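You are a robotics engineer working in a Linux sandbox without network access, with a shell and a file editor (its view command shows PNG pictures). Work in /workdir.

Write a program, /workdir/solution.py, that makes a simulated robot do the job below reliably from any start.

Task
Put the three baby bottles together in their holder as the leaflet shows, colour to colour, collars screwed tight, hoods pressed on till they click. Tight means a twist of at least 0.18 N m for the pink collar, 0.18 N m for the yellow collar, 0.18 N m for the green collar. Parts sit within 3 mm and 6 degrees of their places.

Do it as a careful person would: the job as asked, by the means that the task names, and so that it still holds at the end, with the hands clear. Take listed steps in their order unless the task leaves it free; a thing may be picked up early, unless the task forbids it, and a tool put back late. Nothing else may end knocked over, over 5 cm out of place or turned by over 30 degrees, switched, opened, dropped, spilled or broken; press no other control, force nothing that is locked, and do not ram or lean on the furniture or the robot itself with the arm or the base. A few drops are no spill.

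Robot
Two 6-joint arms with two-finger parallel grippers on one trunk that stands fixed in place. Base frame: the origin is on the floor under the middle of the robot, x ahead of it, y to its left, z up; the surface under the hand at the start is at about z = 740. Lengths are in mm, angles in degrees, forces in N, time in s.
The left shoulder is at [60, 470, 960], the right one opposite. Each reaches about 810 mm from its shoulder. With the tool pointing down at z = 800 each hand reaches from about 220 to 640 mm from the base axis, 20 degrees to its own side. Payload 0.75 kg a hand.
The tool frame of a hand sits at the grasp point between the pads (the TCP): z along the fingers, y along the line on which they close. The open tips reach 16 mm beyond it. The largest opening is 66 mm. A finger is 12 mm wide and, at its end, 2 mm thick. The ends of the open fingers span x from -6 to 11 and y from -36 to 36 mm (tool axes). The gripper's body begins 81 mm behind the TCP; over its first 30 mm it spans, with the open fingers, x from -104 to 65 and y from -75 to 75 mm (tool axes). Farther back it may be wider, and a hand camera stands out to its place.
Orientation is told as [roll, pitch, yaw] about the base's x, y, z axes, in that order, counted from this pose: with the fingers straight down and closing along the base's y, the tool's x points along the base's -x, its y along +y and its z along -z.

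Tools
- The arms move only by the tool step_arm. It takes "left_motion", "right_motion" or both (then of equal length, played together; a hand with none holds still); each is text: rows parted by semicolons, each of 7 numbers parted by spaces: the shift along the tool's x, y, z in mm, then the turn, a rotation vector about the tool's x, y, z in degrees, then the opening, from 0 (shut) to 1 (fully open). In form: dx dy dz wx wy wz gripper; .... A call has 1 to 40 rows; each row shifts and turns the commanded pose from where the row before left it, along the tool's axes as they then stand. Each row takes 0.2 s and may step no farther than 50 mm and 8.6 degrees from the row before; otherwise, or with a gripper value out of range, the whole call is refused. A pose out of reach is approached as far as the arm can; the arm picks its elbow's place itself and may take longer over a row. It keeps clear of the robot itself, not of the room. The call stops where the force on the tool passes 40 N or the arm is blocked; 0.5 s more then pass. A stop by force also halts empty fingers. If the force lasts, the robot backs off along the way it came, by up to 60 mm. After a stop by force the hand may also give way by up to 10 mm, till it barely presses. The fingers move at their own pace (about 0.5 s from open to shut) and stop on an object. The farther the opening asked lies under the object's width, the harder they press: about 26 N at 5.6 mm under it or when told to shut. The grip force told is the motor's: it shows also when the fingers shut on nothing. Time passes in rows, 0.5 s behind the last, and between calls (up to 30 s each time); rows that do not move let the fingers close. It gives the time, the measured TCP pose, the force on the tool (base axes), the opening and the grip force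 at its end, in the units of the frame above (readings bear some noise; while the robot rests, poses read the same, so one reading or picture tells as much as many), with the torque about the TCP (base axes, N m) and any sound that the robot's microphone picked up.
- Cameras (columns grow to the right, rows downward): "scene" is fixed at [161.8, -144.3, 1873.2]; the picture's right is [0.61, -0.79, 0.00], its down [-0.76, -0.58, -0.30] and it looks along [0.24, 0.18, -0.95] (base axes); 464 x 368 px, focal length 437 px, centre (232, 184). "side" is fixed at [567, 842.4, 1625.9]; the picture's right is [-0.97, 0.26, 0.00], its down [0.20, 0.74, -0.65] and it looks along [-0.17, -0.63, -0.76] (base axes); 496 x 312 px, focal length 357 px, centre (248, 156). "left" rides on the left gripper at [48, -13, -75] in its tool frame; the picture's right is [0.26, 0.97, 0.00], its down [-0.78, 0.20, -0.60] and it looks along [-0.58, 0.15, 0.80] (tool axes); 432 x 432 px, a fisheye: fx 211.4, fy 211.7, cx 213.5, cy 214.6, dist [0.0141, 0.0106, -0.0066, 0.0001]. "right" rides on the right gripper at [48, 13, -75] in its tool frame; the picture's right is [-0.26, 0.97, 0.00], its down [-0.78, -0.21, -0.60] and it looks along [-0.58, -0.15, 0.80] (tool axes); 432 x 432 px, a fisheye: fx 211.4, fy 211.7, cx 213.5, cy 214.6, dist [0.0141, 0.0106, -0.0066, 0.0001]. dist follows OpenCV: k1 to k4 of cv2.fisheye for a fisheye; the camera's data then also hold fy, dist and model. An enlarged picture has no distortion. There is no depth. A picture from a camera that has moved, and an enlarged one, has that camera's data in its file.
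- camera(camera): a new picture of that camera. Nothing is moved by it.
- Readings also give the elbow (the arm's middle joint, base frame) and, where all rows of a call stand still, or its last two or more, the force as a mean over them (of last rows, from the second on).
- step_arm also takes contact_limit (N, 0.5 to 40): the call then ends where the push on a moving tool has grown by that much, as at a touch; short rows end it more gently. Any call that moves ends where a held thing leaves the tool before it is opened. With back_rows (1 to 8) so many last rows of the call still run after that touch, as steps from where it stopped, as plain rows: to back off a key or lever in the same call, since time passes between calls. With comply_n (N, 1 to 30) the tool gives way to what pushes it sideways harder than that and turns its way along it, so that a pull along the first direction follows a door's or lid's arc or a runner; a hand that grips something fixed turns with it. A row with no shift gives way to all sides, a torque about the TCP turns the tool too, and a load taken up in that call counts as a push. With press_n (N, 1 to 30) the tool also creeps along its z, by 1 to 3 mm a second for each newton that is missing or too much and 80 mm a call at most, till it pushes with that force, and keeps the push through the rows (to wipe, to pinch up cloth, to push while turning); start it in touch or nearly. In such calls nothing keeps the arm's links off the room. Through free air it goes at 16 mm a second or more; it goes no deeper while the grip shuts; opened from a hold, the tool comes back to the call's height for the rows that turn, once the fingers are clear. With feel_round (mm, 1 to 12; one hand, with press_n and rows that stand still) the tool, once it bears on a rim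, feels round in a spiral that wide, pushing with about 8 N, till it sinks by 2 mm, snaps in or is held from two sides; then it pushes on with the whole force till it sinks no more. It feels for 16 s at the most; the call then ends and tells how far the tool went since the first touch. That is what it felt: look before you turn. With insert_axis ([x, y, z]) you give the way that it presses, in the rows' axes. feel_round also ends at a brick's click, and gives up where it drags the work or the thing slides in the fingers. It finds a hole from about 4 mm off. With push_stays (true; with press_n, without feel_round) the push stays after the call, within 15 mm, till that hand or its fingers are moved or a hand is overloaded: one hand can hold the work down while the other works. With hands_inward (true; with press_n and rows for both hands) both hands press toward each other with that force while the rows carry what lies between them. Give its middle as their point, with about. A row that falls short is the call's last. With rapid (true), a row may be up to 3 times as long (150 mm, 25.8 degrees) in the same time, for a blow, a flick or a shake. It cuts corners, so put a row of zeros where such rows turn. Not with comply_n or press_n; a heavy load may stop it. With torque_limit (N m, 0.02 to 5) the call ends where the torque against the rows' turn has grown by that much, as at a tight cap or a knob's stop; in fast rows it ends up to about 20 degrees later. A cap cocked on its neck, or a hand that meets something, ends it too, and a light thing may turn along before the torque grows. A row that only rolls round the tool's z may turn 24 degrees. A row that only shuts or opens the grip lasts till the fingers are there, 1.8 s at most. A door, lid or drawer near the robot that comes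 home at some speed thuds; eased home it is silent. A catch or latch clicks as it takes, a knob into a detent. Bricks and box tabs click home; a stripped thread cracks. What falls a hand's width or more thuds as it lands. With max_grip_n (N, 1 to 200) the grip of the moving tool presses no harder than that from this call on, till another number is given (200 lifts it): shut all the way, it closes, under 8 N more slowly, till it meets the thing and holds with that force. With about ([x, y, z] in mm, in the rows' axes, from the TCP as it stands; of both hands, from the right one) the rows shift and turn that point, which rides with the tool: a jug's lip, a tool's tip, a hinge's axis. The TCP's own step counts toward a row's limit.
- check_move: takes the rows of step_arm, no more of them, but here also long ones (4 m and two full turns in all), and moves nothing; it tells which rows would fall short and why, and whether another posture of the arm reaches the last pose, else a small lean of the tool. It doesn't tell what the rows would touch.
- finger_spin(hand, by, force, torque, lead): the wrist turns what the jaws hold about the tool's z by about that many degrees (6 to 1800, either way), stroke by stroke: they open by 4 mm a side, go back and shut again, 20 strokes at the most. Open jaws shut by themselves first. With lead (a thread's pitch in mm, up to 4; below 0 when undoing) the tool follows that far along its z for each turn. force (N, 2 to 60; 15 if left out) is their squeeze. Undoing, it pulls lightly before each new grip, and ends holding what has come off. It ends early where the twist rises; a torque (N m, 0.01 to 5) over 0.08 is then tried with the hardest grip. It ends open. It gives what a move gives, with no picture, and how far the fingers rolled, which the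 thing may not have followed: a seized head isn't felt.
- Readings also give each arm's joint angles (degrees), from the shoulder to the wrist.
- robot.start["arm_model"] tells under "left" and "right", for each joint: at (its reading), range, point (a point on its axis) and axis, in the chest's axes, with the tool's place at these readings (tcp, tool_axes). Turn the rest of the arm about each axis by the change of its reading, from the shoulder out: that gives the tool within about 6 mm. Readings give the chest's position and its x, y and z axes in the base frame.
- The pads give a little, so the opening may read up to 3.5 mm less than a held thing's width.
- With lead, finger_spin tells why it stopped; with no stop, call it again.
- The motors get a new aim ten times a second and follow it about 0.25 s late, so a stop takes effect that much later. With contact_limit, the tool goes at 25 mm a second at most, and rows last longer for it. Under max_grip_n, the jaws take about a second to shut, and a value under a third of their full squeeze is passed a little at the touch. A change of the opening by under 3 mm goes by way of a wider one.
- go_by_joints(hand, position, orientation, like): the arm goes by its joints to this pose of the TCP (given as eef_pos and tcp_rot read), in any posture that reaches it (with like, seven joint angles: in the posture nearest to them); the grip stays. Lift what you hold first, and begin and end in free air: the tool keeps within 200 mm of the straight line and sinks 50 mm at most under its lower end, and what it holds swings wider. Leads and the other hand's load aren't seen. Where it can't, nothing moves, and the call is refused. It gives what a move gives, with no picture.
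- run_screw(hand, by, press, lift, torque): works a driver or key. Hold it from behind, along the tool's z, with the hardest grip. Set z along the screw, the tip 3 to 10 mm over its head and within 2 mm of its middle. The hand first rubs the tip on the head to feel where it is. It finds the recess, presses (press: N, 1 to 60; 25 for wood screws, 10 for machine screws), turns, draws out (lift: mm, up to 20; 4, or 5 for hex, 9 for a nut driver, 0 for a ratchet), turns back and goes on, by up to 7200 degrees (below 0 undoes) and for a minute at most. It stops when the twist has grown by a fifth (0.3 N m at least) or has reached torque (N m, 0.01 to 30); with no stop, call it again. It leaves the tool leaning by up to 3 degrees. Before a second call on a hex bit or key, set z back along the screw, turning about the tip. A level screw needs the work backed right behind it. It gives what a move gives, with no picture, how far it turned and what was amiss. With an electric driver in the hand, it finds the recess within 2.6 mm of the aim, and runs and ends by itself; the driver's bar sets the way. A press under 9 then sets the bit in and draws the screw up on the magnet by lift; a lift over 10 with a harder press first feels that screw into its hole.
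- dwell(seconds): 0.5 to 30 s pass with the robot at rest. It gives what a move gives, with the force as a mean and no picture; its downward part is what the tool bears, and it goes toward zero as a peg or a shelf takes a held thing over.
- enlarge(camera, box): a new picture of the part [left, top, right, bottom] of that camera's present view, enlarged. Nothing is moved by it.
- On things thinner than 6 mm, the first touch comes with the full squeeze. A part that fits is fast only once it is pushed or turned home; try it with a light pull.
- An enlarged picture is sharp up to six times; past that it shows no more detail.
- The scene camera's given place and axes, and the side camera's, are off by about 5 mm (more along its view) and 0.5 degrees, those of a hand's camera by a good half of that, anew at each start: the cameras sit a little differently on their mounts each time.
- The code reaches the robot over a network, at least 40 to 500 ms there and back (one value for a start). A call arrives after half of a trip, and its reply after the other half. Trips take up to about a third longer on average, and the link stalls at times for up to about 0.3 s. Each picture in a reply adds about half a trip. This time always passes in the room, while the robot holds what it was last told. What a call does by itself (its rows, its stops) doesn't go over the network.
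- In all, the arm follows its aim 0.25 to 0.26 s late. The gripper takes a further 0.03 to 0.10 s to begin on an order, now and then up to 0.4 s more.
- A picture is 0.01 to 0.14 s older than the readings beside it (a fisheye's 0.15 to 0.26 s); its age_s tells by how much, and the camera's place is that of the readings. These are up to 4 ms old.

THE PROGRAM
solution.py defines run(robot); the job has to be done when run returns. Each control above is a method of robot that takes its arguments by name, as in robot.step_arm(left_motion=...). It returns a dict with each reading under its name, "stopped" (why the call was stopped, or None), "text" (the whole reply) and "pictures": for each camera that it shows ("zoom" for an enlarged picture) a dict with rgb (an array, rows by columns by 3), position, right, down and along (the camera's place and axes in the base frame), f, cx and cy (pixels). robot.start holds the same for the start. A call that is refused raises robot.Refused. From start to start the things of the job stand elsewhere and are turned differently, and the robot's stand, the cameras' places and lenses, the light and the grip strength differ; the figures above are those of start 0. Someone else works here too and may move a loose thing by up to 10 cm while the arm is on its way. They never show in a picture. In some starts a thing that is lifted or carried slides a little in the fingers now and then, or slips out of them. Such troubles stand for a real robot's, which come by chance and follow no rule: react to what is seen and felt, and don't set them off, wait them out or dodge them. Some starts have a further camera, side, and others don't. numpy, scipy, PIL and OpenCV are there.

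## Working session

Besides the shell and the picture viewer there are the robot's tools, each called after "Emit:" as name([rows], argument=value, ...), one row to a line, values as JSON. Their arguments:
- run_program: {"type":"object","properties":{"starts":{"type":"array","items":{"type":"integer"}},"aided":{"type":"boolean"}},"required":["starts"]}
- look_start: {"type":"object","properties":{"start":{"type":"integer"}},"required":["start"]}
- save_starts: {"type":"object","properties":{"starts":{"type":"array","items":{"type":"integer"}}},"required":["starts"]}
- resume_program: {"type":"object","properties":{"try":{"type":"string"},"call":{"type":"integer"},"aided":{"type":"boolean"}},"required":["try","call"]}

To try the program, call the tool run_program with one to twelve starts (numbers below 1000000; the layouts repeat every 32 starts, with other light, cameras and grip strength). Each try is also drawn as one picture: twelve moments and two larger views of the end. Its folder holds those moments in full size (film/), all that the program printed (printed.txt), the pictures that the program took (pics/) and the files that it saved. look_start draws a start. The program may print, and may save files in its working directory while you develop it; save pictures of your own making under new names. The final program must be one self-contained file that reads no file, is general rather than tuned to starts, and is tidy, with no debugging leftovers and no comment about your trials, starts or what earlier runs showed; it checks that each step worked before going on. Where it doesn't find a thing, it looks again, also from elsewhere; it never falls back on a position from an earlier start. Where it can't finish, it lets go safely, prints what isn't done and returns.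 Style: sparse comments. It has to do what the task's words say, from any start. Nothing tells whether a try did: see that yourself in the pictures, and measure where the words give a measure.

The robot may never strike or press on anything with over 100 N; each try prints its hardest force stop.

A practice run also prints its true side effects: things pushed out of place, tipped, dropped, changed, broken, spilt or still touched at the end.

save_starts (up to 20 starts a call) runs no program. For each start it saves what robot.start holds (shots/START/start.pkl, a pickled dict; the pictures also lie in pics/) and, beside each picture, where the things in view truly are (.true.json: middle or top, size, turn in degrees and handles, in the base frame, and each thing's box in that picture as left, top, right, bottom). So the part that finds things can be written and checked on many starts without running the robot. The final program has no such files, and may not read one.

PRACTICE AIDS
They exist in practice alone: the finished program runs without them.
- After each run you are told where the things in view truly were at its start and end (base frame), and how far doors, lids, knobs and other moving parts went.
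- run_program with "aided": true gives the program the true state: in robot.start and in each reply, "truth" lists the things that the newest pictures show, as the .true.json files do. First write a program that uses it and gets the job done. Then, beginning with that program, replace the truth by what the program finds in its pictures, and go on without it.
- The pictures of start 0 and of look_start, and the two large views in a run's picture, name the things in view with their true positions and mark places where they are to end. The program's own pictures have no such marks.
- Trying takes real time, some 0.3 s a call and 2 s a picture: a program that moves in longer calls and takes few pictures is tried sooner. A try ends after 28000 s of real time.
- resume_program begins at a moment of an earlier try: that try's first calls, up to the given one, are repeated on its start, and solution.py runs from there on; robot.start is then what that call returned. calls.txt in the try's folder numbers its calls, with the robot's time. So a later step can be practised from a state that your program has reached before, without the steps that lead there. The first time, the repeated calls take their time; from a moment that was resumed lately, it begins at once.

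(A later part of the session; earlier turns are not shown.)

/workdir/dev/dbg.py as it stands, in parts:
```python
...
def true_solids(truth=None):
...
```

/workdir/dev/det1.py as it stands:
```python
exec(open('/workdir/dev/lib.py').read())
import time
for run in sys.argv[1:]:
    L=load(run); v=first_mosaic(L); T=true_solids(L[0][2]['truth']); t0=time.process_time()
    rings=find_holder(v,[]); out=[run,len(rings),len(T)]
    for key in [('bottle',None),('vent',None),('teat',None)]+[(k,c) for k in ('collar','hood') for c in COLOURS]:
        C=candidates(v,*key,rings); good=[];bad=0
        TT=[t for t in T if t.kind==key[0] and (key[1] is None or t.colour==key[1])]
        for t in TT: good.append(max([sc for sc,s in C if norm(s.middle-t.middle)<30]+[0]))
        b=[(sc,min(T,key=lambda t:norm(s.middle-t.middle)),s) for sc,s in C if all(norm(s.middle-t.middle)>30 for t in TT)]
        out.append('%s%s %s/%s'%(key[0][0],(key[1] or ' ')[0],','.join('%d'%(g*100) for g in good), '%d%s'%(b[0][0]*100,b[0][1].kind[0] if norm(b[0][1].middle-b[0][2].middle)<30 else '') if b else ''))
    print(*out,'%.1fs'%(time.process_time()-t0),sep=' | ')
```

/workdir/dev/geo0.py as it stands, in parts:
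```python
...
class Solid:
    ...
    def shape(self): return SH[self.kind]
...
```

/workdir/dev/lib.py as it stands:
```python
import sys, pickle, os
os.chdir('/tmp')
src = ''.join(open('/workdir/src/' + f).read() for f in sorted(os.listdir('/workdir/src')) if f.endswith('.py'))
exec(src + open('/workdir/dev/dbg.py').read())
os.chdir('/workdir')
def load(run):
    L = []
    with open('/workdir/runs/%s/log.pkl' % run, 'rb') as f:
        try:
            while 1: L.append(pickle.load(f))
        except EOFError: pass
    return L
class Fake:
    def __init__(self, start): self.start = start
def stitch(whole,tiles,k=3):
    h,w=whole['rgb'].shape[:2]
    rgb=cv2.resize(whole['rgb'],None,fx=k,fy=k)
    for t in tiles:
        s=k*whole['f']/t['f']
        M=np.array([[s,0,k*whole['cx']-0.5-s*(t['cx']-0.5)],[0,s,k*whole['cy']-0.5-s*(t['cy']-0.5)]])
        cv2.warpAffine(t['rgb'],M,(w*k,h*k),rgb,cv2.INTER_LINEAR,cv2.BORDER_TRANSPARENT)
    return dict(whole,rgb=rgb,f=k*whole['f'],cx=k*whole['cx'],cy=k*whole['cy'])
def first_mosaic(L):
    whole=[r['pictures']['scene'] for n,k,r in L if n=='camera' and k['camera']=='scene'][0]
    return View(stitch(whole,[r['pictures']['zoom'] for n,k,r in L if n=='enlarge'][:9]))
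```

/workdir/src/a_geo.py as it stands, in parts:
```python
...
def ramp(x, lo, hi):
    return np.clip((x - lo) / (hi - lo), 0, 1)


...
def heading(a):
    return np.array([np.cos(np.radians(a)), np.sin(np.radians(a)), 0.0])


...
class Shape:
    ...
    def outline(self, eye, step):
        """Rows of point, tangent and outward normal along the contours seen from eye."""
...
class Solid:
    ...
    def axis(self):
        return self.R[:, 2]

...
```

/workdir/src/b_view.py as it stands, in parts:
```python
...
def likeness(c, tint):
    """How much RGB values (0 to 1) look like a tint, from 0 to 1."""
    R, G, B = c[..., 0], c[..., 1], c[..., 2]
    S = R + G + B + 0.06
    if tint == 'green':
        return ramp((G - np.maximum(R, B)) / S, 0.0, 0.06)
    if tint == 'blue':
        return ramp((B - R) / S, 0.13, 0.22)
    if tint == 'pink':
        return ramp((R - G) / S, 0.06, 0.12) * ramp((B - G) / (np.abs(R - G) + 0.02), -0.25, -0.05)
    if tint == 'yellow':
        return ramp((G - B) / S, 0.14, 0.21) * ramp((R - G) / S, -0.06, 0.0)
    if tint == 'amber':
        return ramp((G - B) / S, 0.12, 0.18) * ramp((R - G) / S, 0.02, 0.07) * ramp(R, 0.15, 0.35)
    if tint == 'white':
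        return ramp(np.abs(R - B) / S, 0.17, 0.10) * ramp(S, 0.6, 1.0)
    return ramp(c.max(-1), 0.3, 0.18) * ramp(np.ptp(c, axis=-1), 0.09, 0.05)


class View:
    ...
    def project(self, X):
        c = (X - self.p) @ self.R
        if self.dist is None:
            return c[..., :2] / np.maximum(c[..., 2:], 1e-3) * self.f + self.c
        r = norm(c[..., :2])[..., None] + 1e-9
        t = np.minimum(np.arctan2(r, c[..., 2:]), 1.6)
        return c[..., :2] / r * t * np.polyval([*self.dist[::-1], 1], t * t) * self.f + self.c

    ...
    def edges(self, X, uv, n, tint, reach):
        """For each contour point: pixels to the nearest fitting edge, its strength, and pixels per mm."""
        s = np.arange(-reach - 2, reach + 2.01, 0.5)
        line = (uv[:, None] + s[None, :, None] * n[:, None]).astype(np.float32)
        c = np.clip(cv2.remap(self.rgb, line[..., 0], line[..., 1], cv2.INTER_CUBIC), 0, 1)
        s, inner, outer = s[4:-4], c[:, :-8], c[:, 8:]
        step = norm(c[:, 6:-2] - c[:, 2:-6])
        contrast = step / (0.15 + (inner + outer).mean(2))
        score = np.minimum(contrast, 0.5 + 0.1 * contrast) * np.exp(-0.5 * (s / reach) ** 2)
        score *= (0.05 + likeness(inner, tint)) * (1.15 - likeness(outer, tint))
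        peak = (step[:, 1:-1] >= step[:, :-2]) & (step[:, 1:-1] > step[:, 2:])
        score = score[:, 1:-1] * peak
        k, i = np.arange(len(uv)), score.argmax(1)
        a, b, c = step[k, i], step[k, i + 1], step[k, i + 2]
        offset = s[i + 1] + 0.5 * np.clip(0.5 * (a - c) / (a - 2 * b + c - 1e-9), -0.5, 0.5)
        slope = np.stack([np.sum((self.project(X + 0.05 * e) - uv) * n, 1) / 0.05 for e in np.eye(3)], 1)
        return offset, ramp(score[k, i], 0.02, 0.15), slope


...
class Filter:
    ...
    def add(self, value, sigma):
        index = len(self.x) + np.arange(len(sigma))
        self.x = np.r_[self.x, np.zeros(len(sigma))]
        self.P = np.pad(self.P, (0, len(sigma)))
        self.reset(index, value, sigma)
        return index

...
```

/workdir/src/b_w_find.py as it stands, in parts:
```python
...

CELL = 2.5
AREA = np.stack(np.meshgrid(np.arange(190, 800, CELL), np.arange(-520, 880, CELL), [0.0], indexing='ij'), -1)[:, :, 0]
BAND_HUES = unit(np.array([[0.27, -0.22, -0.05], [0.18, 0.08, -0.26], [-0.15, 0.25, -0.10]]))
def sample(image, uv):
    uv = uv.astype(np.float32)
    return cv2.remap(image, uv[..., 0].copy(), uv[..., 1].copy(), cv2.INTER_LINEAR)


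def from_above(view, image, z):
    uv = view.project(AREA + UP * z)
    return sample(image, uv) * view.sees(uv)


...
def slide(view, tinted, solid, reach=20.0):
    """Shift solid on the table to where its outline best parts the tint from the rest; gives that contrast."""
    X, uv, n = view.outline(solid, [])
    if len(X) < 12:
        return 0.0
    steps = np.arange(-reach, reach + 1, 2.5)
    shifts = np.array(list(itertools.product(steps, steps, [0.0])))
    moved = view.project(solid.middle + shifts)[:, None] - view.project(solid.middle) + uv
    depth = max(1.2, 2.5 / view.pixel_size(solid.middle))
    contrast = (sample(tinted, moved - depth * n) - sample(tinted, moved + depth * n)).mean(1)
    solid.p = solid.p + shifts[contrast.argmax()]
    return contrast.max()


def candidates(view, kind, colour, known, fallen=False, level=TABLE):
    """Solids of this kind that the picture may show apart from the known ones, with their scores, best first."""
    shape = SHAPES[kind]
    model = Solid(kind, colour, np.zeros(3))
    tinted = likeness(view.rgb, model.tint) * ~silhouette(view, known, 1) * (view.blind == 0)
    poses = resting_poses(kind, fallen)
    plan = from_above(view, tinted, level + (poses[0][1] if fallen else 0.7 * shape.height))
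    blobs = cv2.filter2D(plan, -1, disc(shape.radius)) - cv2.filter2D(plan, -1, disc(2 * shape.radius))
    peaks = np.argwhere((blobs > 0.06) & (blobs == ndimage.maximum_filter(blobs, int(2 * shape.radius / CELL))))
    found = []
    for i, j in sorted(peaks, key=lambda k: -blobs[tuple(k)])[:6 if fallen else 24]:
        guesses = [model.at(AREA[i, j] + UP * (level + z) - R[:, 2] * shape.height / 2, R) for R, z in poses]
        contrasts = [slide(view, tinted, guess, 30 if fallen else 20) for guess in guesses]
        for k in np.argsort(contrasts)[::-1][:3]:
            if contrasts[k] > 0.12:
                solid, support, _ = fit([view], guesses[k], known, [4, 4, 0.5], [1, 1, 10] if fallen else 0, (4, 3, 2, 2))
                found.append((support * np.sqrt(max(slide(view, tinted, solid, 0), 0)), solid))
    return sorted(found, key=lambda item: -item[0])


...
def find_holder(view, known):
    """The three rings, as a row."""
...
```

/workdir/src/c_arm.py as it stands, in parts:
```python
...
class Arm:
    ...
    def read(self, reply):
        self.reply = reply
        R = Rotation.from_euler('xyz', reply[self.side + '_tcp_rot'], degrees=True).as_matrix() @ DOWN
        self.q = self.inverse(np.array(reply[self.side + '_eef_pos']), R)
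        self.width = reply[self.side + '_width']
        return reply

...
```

View /tmp/m.png

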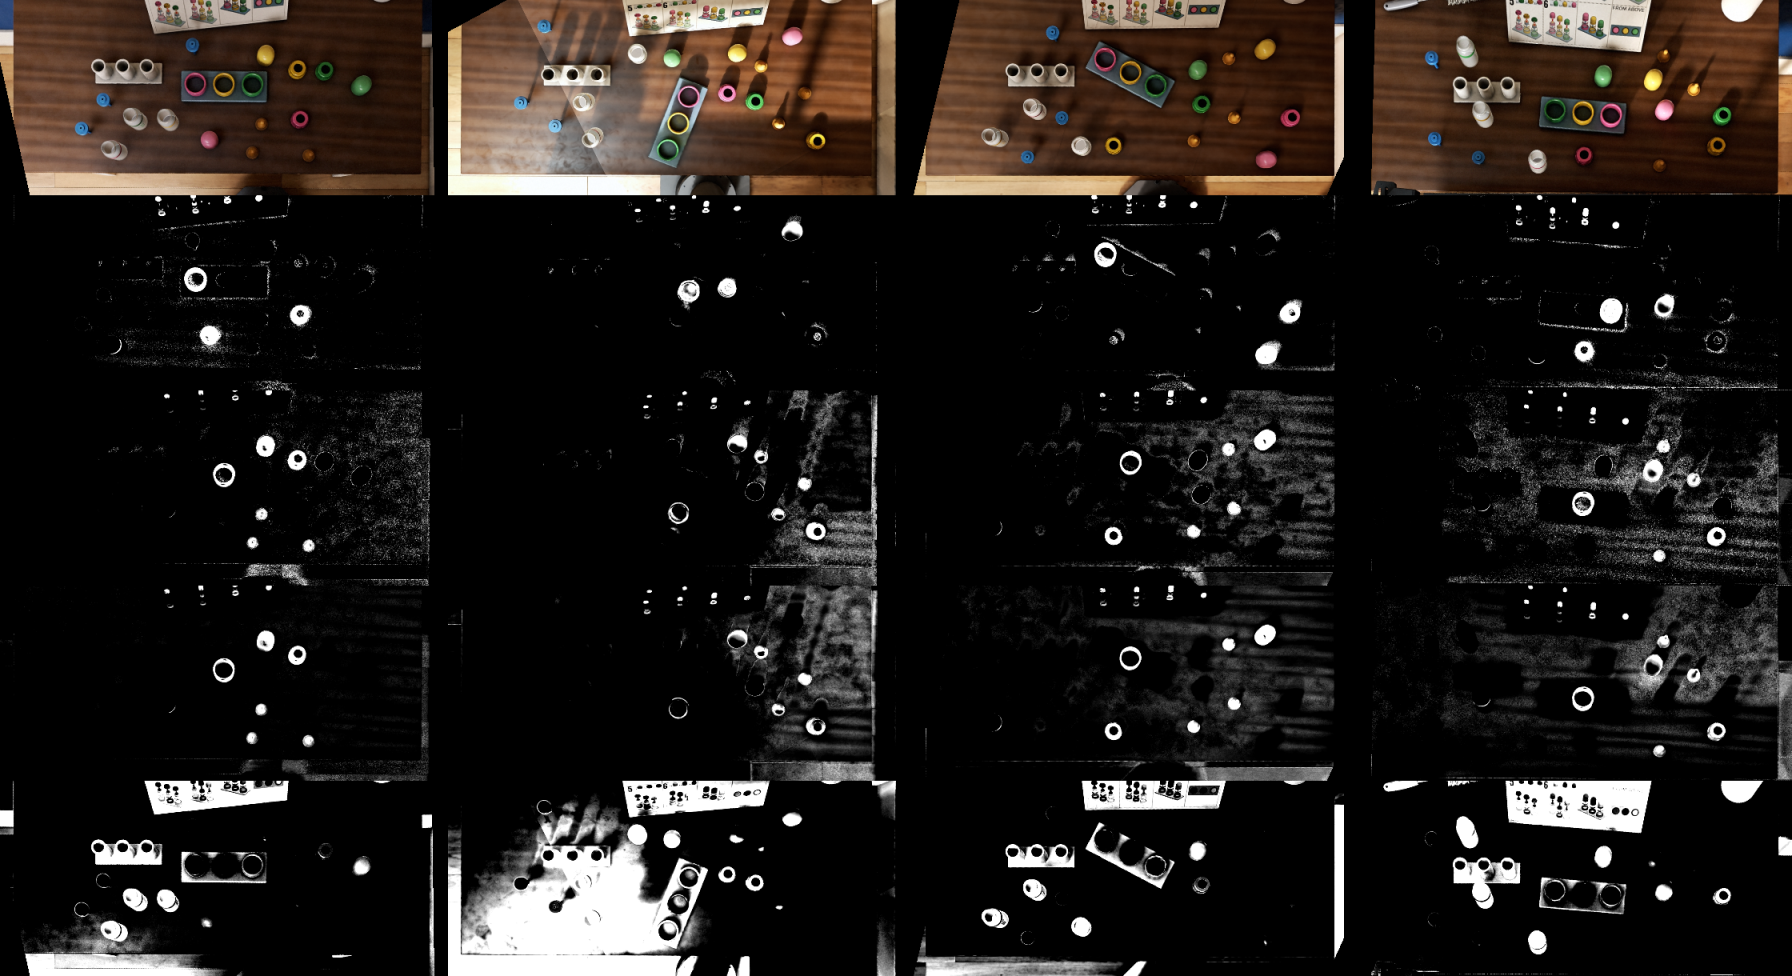

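```bash
cd /workdir; python3 - <<'E'
import re
f='src/b_view.py'; s=open(f).read()
s=s.replace("""    S = R + G + B + 0.06
    if tint == 'green':""","""    S = R + G + B + 0.06
    if tint == 'white':
        return ramp(np.abs(R - B) / S, 0.17, 0.10) * ramp(S, 0.6, 1.0)
    S = S * (1 - 0.5 * ramp(c.max(-1), 0.85, 1.0))  # colours fade where they are overexposed
    if tint == 'green':""")
s=s.replace("""    if tint == 'white':
        return ramp(np.abs(R - B) / S, 0.17, 0.10) * ramp(S, 0.6, 1.0)
    return ramp(c.max""","""    return ramp(c.max""")
s=s.replace("-0.25, -0.05)","-0.22, 0.03)")
s=s.replace("""        score *= (0.05 + likeness(inner, tint)) * (1.15 - likeness(outer, tint))
""","""        glare = ramp(outer.sum(2) / (inner.sum(2) + 0.01), 0.9, 0.6) if tint == 'white' else 0
        score *= (0.05 + likeness(inner, tint)) * (1.15 - likeness(outer, tint) * (1 - glare))
""")
open(f,'w').write(s)
f='src/b_w_find.py'; s=open(f).read()
s=s.replace("""    contrast = (sample(tinted, moved - depth * n) - sample(tinted, moved + depth * n)).mean(1)
""","""    inner, outer = sample(tinted, moved - depth * n), sample(tinted, moved + depth * n)
    contrast = ((inner - outer) / (inner + outer + 0.15)).mean(1)
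""")
s=s.replace("tinted = likeness(view.rgb, model.tint) * ~","tinted = likeness(view.rgb, model.tint) * view.rgb.max(2) * ~")
s=s.replace("blobs > 0.06","blobs > 0.025")
s=s.replace("""                found.append((support * np.sqrt(max(slide(view, tinted, solid, 0), 0)), solid))
""","""                found.append((support * np.sqrt(max(slide(view, tinted, solid, 0), 0)) * fullness(view, solid), solid))
""")
s=s.replace('''def candidates(''','''def fullness(view, solid):
    """Near 1 where the solid's top is as open or as closed as its kind should be."""
    if solid.kind not in ('hood', 'collar') or solid.axis[2] < 0.8:
        return 1.0
    around, top = np.array([heading(a) for a in range(0, 360, 30)]), solid.p + solid.axis * (solid.shape.height - 1)
    middle, rim = (np.percentile(sample(view.rgb, view.project(top + r * around)[None])[0].max(1), share)
                   for r, share in ((8, 25), (18.5, 60)))
    closed = ramp(middle / (rim + 0.01), 0.4, 0.7)
    return 0.3 + 0.7 * (closed if solid.kind == 'hood' else 1 - closed)


def candidates(''')
open(f,'w').write(s)
E
export OMP_NUM_THREADS=1 OPENBLAS_NUM_THREADS=1; python3 dev/det1.py 020_start{0..11}
```

```text
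020_start0 | 3 | 18 | b  72,72,70/24 | v  62,55,52/ | t  49,46,50/18 | cp 66/7h | cy 64/5h | cg 59/8h | hp 87/22c | hy 72/18c | hg 84/20c | 3.9s
020_start1 | 3 | 18 | b  62,71,71/16 | v  61,62,57/6 | t  47,42,48/15 | cp 58/9h | cy 72/8h | cg 61/7h | hp 74/17c | hy 83/14c | hg 80/12c | 3.5s
020_start2 | 3 | 18 | b  0,0,64/49h | v  57,54,57/ | t  35,41,34/15 | cp 61/6h | cy 74/5t | cg 58/13h | hp 71/22c | hy 45/14c | hg 88/18c | 4.4s
020_start3 | 3 | 18 | b  71,64,71/13 | v  59,61,61/2 | t  58,45,54/15 | cp 61/9h | cy 68/8h | cg 55/8h | hp 88/40c | hy 76/23c | hg 85/16c | 3.7s
020_start4 | 3 | 18 | b  71,70,63/20 | v  62,67,68/5 | t  51,51,49/15 | cp 61/7h | cy 65/7h | cg 59/7h | hp 88/13c | hy 79/18c | hg 85/23c | 3.9s
020_start5 | 3 | 18 | b  73,73,72/14 | v  70,19,58/9 | t  50,59,51/16 | cp 63/7h | cy 63/6h | cg 60/7h | hp 86/24c | hy 74/10c | hg 84/16c | 3.9s
020_start6 | 3 | 18 | b  71,68,56/47 | v  71,66,66/ | t  47,46,47/21 | cp 71/10h | cy 69/12h | cg 62/11h | hp 91/14c | hy 86/18c | hg 87/23c | 4.1s
020_start7 | 3 | 18 | b  71,68,66/19h | v  60,61,58/5 | t  45,59,42/18 | cp 66/7h | cy 74/7h | cg 58/7h | hp 81/11c | hy 84/23c | hg 81/15c | 3.5s
020_start8 | 3 | 18 | b  66,71,57/26 | v  63,65,65/ | t  55,45,47/17 | cp 67/9h | cy 72/9h | cg 57/11h | hp 84/12c | hy 83/14c | hg 82/20c | 3.5s
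020_start9 | 3 | 18 | b  73,71,74/23 | v  59,61,63/ | t  51,49,54/18 | cp 66/8h | cy 71/7h | cg 53/9h | hp 88/15c | hy 74/24c | hg 86/12c | 3.7s
020_start10 | 3 | 18 | b  30,69,73/25h | v  59,52,51/9 | t  49,50,43/16 | cp 60/8h | cy 65/7h | cg 58/9h | hp 90/13c | hy 79/22c | hg 86/12c | 4.2s
020_start11 | 3 | 18 | b  76,64,70/21 | v  55,60,57/7 | t  53,61,54/15 | cp 61/7h | cy 73/6h | cg 60/9h | hp 81/14c | hy 61/10c | hg 86/12 | 3.8s
```

```bash
cd /workdir; cat > /tmp/a.py <<'E'
exec(open('/workdir/dev/lib.py').read())
ims=[]
for s in (2,6,10):
    L=load('020_start%d'%s); v=first_mosaic(L); T=true_solids(L[0][2]['truth'])
    C=candidates(v,'bottle',None,find_holder(v,[]))
    im=(v.rgb[...,::-1]*255).astype(np.uint8).copy()
    for sc,b in C:
        for u in v.outline(b,[])[1]: cv2.circle(im,tuple(np.round(u).astype(int)),1,(255,0,0),-1)
        cv2.putText(im,'%d'%(sc*100),tuple(v.project(b.middle).astype(int)+[20,-20]),0,0.7,(0,0,255),2)
    print([t.p for t in T if t.kind=='bottle'],[(int(sc*100),b.p) for sc,b in C[:5]])
    c=v.project(np.array([500,420,780.])).astype(int); c=np.clip(c,300,[1092,804])
    ims.append(im[c[1]-300:c[1]+300,c[0]-300:c[0]+300])
cv2.imwrite('/tmp/m.png',np.hstack(ims))
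E
time python3 /tmp/a.py
```

```text
[array([375., 423., 740.]), array([482., 450., 740.]), array([629., 287., 740.])] [(64, array([627.7, 284.6, 740. ])), (49, array([616.8, 177.9, 740. ])), (26, array([484.6, -66.8, 740. ])), (25, array([509.7,  14.4, 740. ])), (20, array([714.4, 292.3, 740. ]))]
[array([662., 351., 740.]), array([491., 587., 740.]), array([333., 301., 740.])] [(71, array([655.2, 340.7, 740. ])), (68, array([484.5, 576.8, 740. ])), (56, array([326.4, 291.1, 740. ])), (47, array([320.3, 170.6, 740. ])), (37, array([626.1,  47.6, 740. ]))]
[array([445., 632., 740.]), array([658., 503., 740.]), array([457., 455., 740.])] [(73, array([457., 445., 740.])), (69, array([656.3, 492.9, 740. ])), (30, array([442.2, 616.2, 740. ])), (25, array([400.1, -25.1, 740. ])), (14, array([553.1, 459.2, 740. ]))]
real	0m5.879s
user	0m5.321s
sys	0m0.211s
```

View /tmp/m.png

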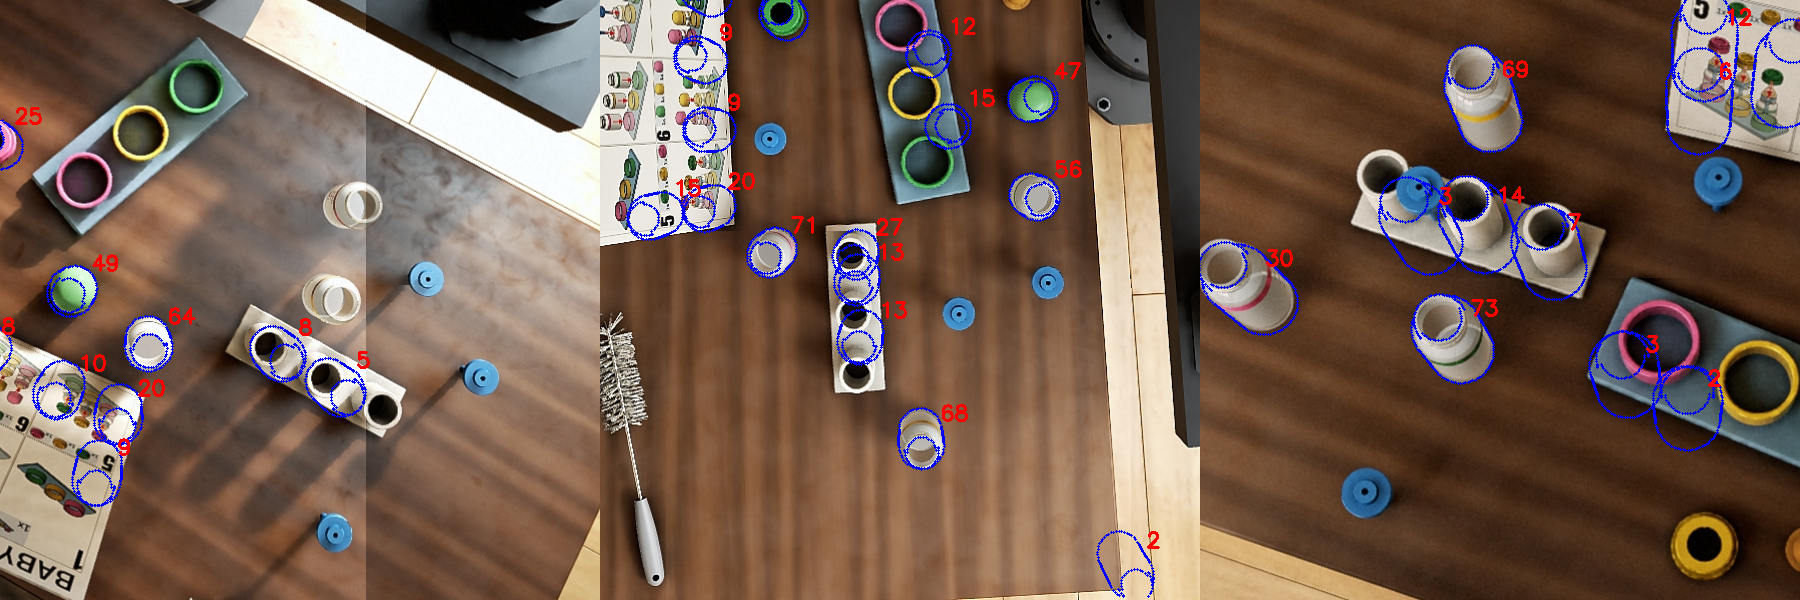

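```bash
cd /workdir; python3 - <<'E'
f='src/b_view.py'; s=open(f).read()
s=s.replace("ramp(np.abs(R - B) / S, 0.17, 0.10) * ramp(S, 0.6, 1.0)","ramp(np.ptp(c, axis=-1) / S, 0.23, 0.14) * ramp(S, 0.5, 0.9)")
open(f,'w').write(s)
f='src/b_w_find.py'; s=open(f).read()
s=s.replace("""    tinted = likeness(view.rgb, model.tint) * view.rgb.max(2) * ~""","""    light = view.rgb.max(2) ** (2 if kind == 'bottle' else 1)
    tinted = likeness(view.rgb, model.tint) * light * ~""")
s=s.replace('''def from_above(''','''def stitch(whole, tiles):
    """One large picture from enlarged tiles, each brought to the exposure of the whole."""
    rgb = cv2.resize(whole['rgb'], None, fx=TILES, fy=TILES)
    for tile in tiles:
        s = TILES * whole['f'] / tile['f']
        place = np.array([[s, 0, TILES * whole['cx'] - 0.5 - s * (tile['cx'] - 0.5)],
                          [0, s, TILES * whole['cy'] - 0.5 - s * (tile['cy'] - 0.5)]])
        coarse = cv2.warpAffine(rgb, place, tile['rgb'].shape[1::-1], flags=cv2.WARP_INVERSE_MAP)
        shares = np.linspace(2, 98, 25)
        curve = np.interp(np.arange(256), *(np.r_[0, np.percentile(image, shares), 255] for image in (tile['rgb'], coarse)))
        cv2.warpAffine(curve.astype(np.uint8)[tile['rgb']], place, rgb.shape[1::-1], rgb, borderMode=cv2.BORDER_TRANSPARENT)
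    return dict(whole, rgb=rgb, f=TILES * whole['f'], cx=TILES * whole['cx'], cy=TILES * whole['cy'])


def from_above(''')
s=s.replace("CELL = 2.5\n","CELL, TILES = 2.5, 3\n")
open(f,'w').write(s)
f='dev/lib.py'; s=open(f).read()
a=s.index('def stitch'); b=s.index('def first_mosaic'); open(f,'w').write(s[:a]+s[b:])
E
export OMP_NUM_THREADS=1 OPENBLAS_NUM_THREADS=1; python3 dev/det1.py 020_start{0..11} | cut -c1-100; python3 /tmp/a.py >/dev/null
```

```text
020_start0 | 3 | 18 | b  68,70,66/24 | v  61,53,52/ | t  49,45,50/18 | cp 65/7h | cy 65/5h | cg 60/8
020_start1 | 3 | 18 | b  55,65,66/19 | v  61,62,56/5 | t  48,41,47/17 | cp 57/9h | cy 73/8h | cg 61/
020_start2 | 3 | 18 | b  39,45,69/29h | v  59,60,55/ | t  25,21,37/16c | cp 66/7h | cy 67/7t | cg 60
020_start3 | 3 | 18 | b  69,65,68/15h | v  59,63,61/3 | t  56,45,54/12 | cp 61/9h | cy 67/7h | cg 54
020_start4 | 3 | 18 | b  67,67,61/18 | v  61,66,68/6 | t  49,51,50/9 | cp 62/7h | cy 66/7h | cg 57/7
020_start5 | 3 | 18 | b  70,67,67/16 | v  70,18,59/10 | t  49,59,52/8 | cp 63/7h | cy 64/5h | cg 60/
020_start6 | 3 | 18 | b  69,58,54/36 | v  71,65,66/ | t  48,46,47/20 | cp 72/10h | cy 69/11h | cg 61
020_start7 | 3 | 18 | b  69,69,65/15 | v  59,61,58/8 | t  45,57,42/16 | cp 66/7h | cy 74/7h | cg 57/
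020_start8 | 3 | 18 | b  66,71,57/16 | v  63,65,65/ | t  54,44,46/18 | cp 66/9h | cy 75/9h | cg 57/1
020_start9 | 3 | 18 | b  71,69,71/14 | v  59,61,61/ | t  51,49,52/14 | cp 65/8h | cy 72/7h | cg 55/9
020_start10 | 3 | 18 | b  75,67,69/19 | v  60,53,53/9 | t  49,52,43/15 | cp 60/8h | cy 66/7h | cg 58
020_start11 | 3 | 18 | b  73,65,68/25h | v  55,59,59/7 | t  50,58,54/13 | cp 61/6h | cy 75/6h | cg 6
```

View /tmp/m.png

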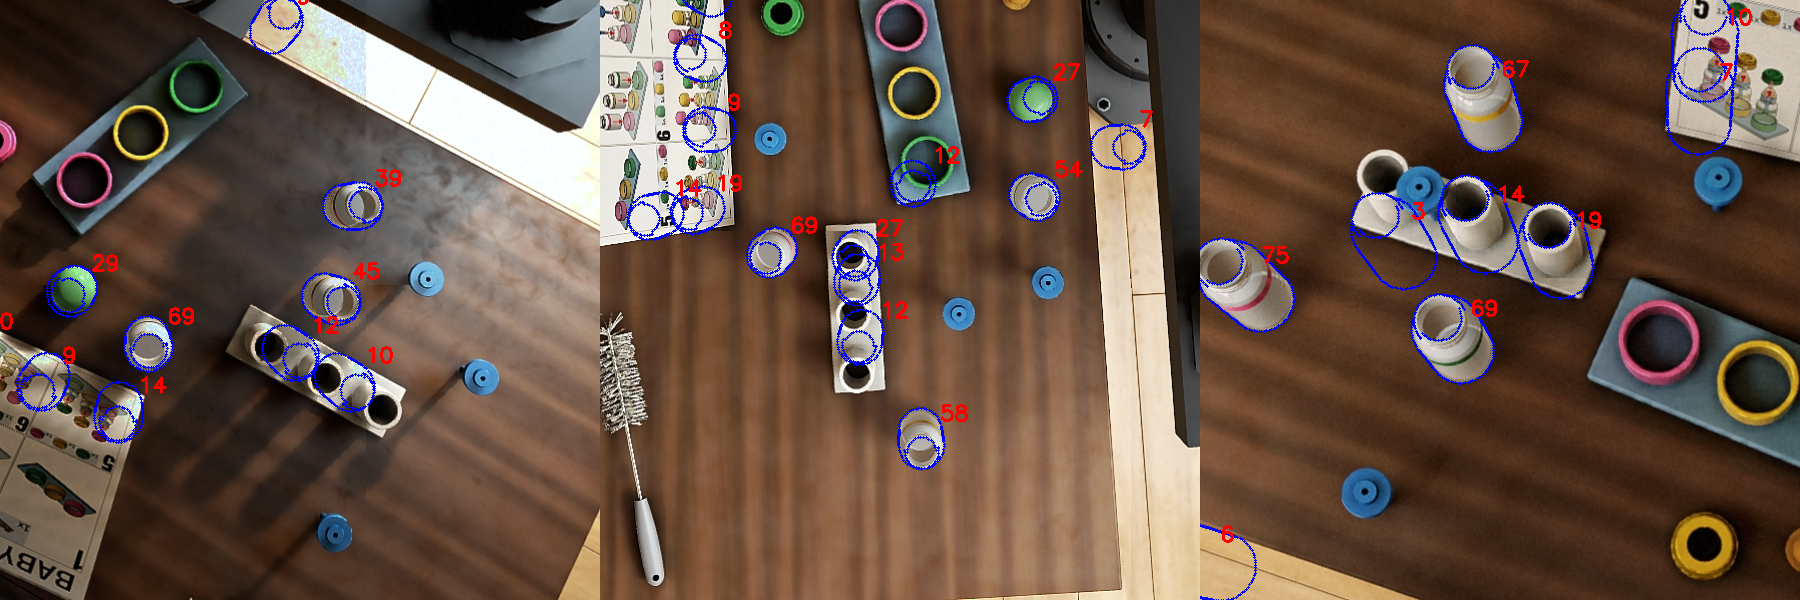

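```bash
cd /workdir; ls runs | tr '\n' ' '; cat > /tmp/a.py <<'E'
exec(open('/workdir/dev/lib.py').read())
L=load('018_start3'); seen=set()
for i,(n,k,r) in enumerate(L):
    key=(n,tuple(sorted(set(r)-set(L[1][2]))),(r['stopped'] or '')[:25])
    if key not in seen:
        seen.add(key); print(i,n,{a:b for a,b in k.items() if 'motion' not in a},{a:r[a] for a in key[1] if a not in('truth','arm_model')},'| STOP:',r['stopped'])
print(L[300][2]['text'])
E
python3 /tmp/a.py | cut -c1-420; grep -h "limit" runs/018_start3/trace.txt | grep tcp | cut -c1-200 | tail -12
```

```text
002_start0 004_start0 005_start0 005_start1 005_start4 005_start9 006_start0 007_start0 007_start4 008_start10 008_start5 009_start3 010_start3 011_start3 012_start3 013_start3 013_start6 014_start3 015_start3 016_start3 017_start3 018_start3 019_start3 020_start0 020_start1 020_start10 020_start11 020_start2 020_start3 020_start4 020_start5 020_start6 020_start7 020_start8 020_start9 0 start {} {} | STOP: None
1 step_arm {} {} | STOP: None
2 step_arm {} {"left joints allow a turn about the tool's z of": [170.0, -170.0]} | STOP: None
3 camera {'camera': 'left'} {'taken': ''} | STOP: None
20 step_arm {} {"left joints allow a turn about the tool's z of": [170.0, -170.0], 'left_mean force': [4.2, 2.89, -0.54], 'right_mean force': [1.19, -0.41, 0.1]} | STOP: None
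34 step_arm {'contact_limit': 8} {"left joints allow a turn about the tool's z of": [170.0, -170.0], 'stopped in row 13 (left hand)': "the force on the tool changed by as much as was asked; the commanded pose now lies on the row's line, as far along as the tool got"} | STOP: stopped in row 13 (left hand): the force on the tool changed by as much as was asked; the commanded pose now lies on the row's line, as far alon
39 enlarge {'camera': 'side', 'box': [233, 108, 315, 160]} {'6.00 times; it has an f, cx and cy of its own': ''} | STOP: None
56 step_arm {'contact_limit': 8} {"left joints allow a turn about the tool's z of": [170.0, -170.0], 'stopped in row 24 (left hand)': "the force on the tool changed by as much as was asked; the commanded pose now lies on the row's line, as far along as the tool got"} | STOP: stopped in row 24 (left hand): the force on the tool changed by as much as was asked; the commanded pose now lies on the row's line, as far alon
83 step_arm {'contact_limit': 8} {"left joints allow a turn about the tool's z of": [170.0, -170.0], 'stopped in row 7 (left hand)': "the force on the tool changed by as much as was asked; the commanded pose now lies on the row's line, as far along as the tool got"} | STOP: stopped in row 7 (left hand): the force on the tool changed by as much as was asked; the commanded pose now lies on the row's line, as far along 
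110 step_arm {'contact_limit': 8} {"left joints allow a turn about the tool's z of": [170.0, -170.0], 'stopped in row 18 (left hand)': "the force on the tool changed by as much as was asked; the commanded pose now lies on the row's line, as far along as the tool got"} | STOP: stopped in row 18 (left hand): the force on the tool changed by as much as was asked; the commanded pose now lies on the row's line, as far alo
113 step_arm {'press_n': 8, 'feel_round': 4} {"left joints allow a turn about the tool's z of": [170.0, -170.0], 'left_mean force': [-0.1, 0.48, 9.66], 'right_mean force': [0.06, 0.02, 0.03], 'the left tool went since the first touch': [-1.5, -0.5, -0.6]} | STOP: None
116 finger_spin {'hand': 'left', 'by': 180, 'lead': 3, 'torque': 0.25} {'fingers rolled': 180.0, 'left_mean force': [5.21, -2.26, 0.51], 'right_mean force': [0.19, -0.07, -0.05], 'strokes': 4} | STOP: None
192 step_arm {'torque_limit': 0.15} {"left joints allow a turn about the tool's z of": [290.0, -50.0], 'stopped in row 4 (left hand)': 'the torque grew by the amount asked; the commanded pose is now the measured one'} | STOP: stopped in row 4 (left hand): the torque grew by the amount asked; the commanded pose is now the measured one
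205 step_arm {'torque_limit': 0.12} {"left joints allow a turn about the tool's z of": [230.0, -120.0], 'stopped in row 6 (left hand)': 'the torque grew by the amount asked; the commanded pose is now the measured one'} | STOP: stopped in row 6 (left hand): the torque grew by the amount asked; the commanded pose is now the measured one
220 step_arm {'torque_limit': 0.12} {"left joints allow a turn about the tool's z of": [230.0, -110.0], 'stopped in row 3 (left hand)': 'the torque grew by the amount asked; the commanded pose is now the measured one'} | STOP: stopped in row 3 (left hand): the torque grew by the amount asked; the commanded pose is now the measured one
263 step_arm {'torque_limit': 0.28} {"left joints allow a turn about the tool's z of": [220.0, -120.0], 'stopped in row 5 (left hand)': 'the torque grew by the amount asked; the commanded pose is now the measured one'} | STOP: stopped in row 5 (left hand): the torque grew by the amount asked; the commanded pose is now the measured one
306 step_arm {} {"left joints allow a turn about the tool's z of": [200.0, -140.0], 'left_mean force': [8.84, -2.79, 37.71], 'right_mean force': [-0.05, 0.03, -0.3], 'stopped in row 8 (left hand)': 'the force on the tool passed its limit at 40 N (the readings are from after the stop); the commanded pose is now the measured one', 'stops so far': '1, the hardest at 40 N'} | STOP: stopped in row 8 (left hand): the force
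307 step_arm {'torque_limit': 0.2} {"left joints allow a turn about the tool's z of": [190.0, -150.0], 'left_mean force': [-1.32, 0.46, 0.46], 'right_mean force': [0.3, -0.24, 0.19], 'stops so far': '1, the hardest at 40 N'} | STOP: None
313 step_arm {} {"left joints allow a turn about the tool's z of": [190.0, -150.0], 'stops so far': '1, the hardest at 40 N'} | STOP: None
338 step_arm {'contact_limit': 8} {"left joints allow a turn about the tool's z of": [170.0, -170.0], 'stopped in row 7 (left hand)': "the force on the tool changed by as much as was asked; the commanded pose now lies on the row's line, as far along as the tool got", 'stops so far': '1, the hardest at 40 N'} | STOP: stopped in row 7 (left hand): the force on the tool changed by as much as was asked; the commanded pos
t: 495.6
left_eef_pos: [525.2, 296.6, 888.6]
left_tcp_rot: [-1.9, -3.0, 9.8]
left_contact_force: [-7.3, 3.0, -0.2]
left_torque: [-0.1, -0.07, 0.01]
left_width: 66.0
left_finger_force: 0.0
left_joint angles: [20.4, 30.1, 0.0, 79.7, 0.2, 66.7, 30.1]
left_elbow: [248.9, 400.0, 1190.1]
right_eef_pos: [248.8, -548.5, 999.6]
right_tcp_rot: [-0.6, -0.4, -22.7]
right_contact_force: [0.0, 0.4, -0.8]
right_torque: [0.02, -0.02, 0.03]
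right_width: 66.0
right_finger_force: 0.1
right_joint angles: [-22.0, -28.8, 0.0, 128.8, -0.6, 79.7, 0.8]
right_elbow: [-24.9, -435.0, 1252.1]
left joints allow a turn about the tool's z of: [200.0, -140.0]
chest position: [0.1, 0.1, 960.0]
chest axes: [[1.0, 0.0, 0.0], [0.0, 1.0, 0.0], [0.0, 0.0, 1.0]]
[254] F 30 limit 0.16 turned 0.5 tcp [518.5 301.  848. ] F [2.7, -1.4, 5.6] T [0.1, 0.45, -0.03] w 50.0 33.2 q [-20.4  32.6  83.1  -0.7  62.3 -58.5]
[257] F 30 limit 0.20 turned 0.5 tcp [518.4 301.1 848. ] F [2.1, -1.5, 6.6] T [0.08, 0.47, -0.01] w 50.0 32.7 q [-20.4  32.5  83.4  -0.7  62.  -57.9]
[260] F 30 limit 0.24 turned 2.4 tcp [518.3 301.1 848.1] F [-3.5, 1.1, 3.1] T [-0.1, -0.07, -0.03] w 49.8 32.2 q [-20.2  32.5  83.3  -1.1  62.1 -55.5]
[263] F 30 limit 0.28 turned 3.2 tcp [518.5 300.9 847.9] F [2.1, -0.8, 6.5] T [0.13, 0.41, -0.01] w 49.8 31.7 q [-20.2  32.4  83.6  -1.1  61.7 -52.3]
[266] F 30 limit 0.32 turned 2.5 tcp [518.4 300.8 847.9] F [2.7, -0.4, 7.2] T [0.2, 0.53, 0.0] w 49.8 31.4 q [-20.2  32.2  83.8  -1.3  61.4 -49.8]
[269] F 30 limit 0.36 turned 16.6 tcp [518.4 300.7 846.8] F [6.7, -3.8, 28.9] T [0.22, 0.45, 0.21] w 49.8 32.4 q [-20.1  32.2  84.   -1.4  61.  -33.2]
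[283] F 34 limit 0.10 turned -1.4 tcp [521.1 300.3 875.6] F [-0.6, 0.5, 4.0] T [0.02, 0.32, 0.03] w 44.2 32.0 q [-20.7  30.5  81.1   0.1  65.8 -32.4]
[286] F 34 limit 0.14 turned -0.3 tcp [520.9 300.4 875.7] F [0.8, 1.4, 4.9] T [0.01, 0.32, 0.01] w 44.2 33.0 q [-20.7  30.3  81.3   0.1  65.6 -32.7]
[289] F 34 limit 0.18 turned -0.6 tcp [520.8 300.8 875.8] F [0.6, 0.3, 4.3] T [0.04, 0.31, 0.03] w 44.2 32.4 q [-20.6  30.2  81.5   0.1  65.4 -33.2]
[292] F 34 limit 0.22 turned -2.6 tcp [520.6 301.8 875.8] F [0.8, -1.0, 4.5] T [0.03, 0.33, 0.01] w 44.2 32.7 q [-20.5  30.1  81.7   0.   65.3 -35.9]
[295] F 34 limit 0.26 turned -11.0 tcp [520.7 302.4 874.9] F [4.1, -0.5, 32.7] T [0.03, 0.07, -0.09] w 44.2 33.1 q [-20.4  30.2  81.8   0.   65.2 -46.9]
[307] F 34 limit 0.20 turned 11.6 tcp [522.5 300.8 880.8] F [-1.3, 0.6, 0.9] T [-0.09, -0.06, 0.04] w 44.4 32.9 q [-20.5  29.9  81.    0.1  65.9 -19.4]
```

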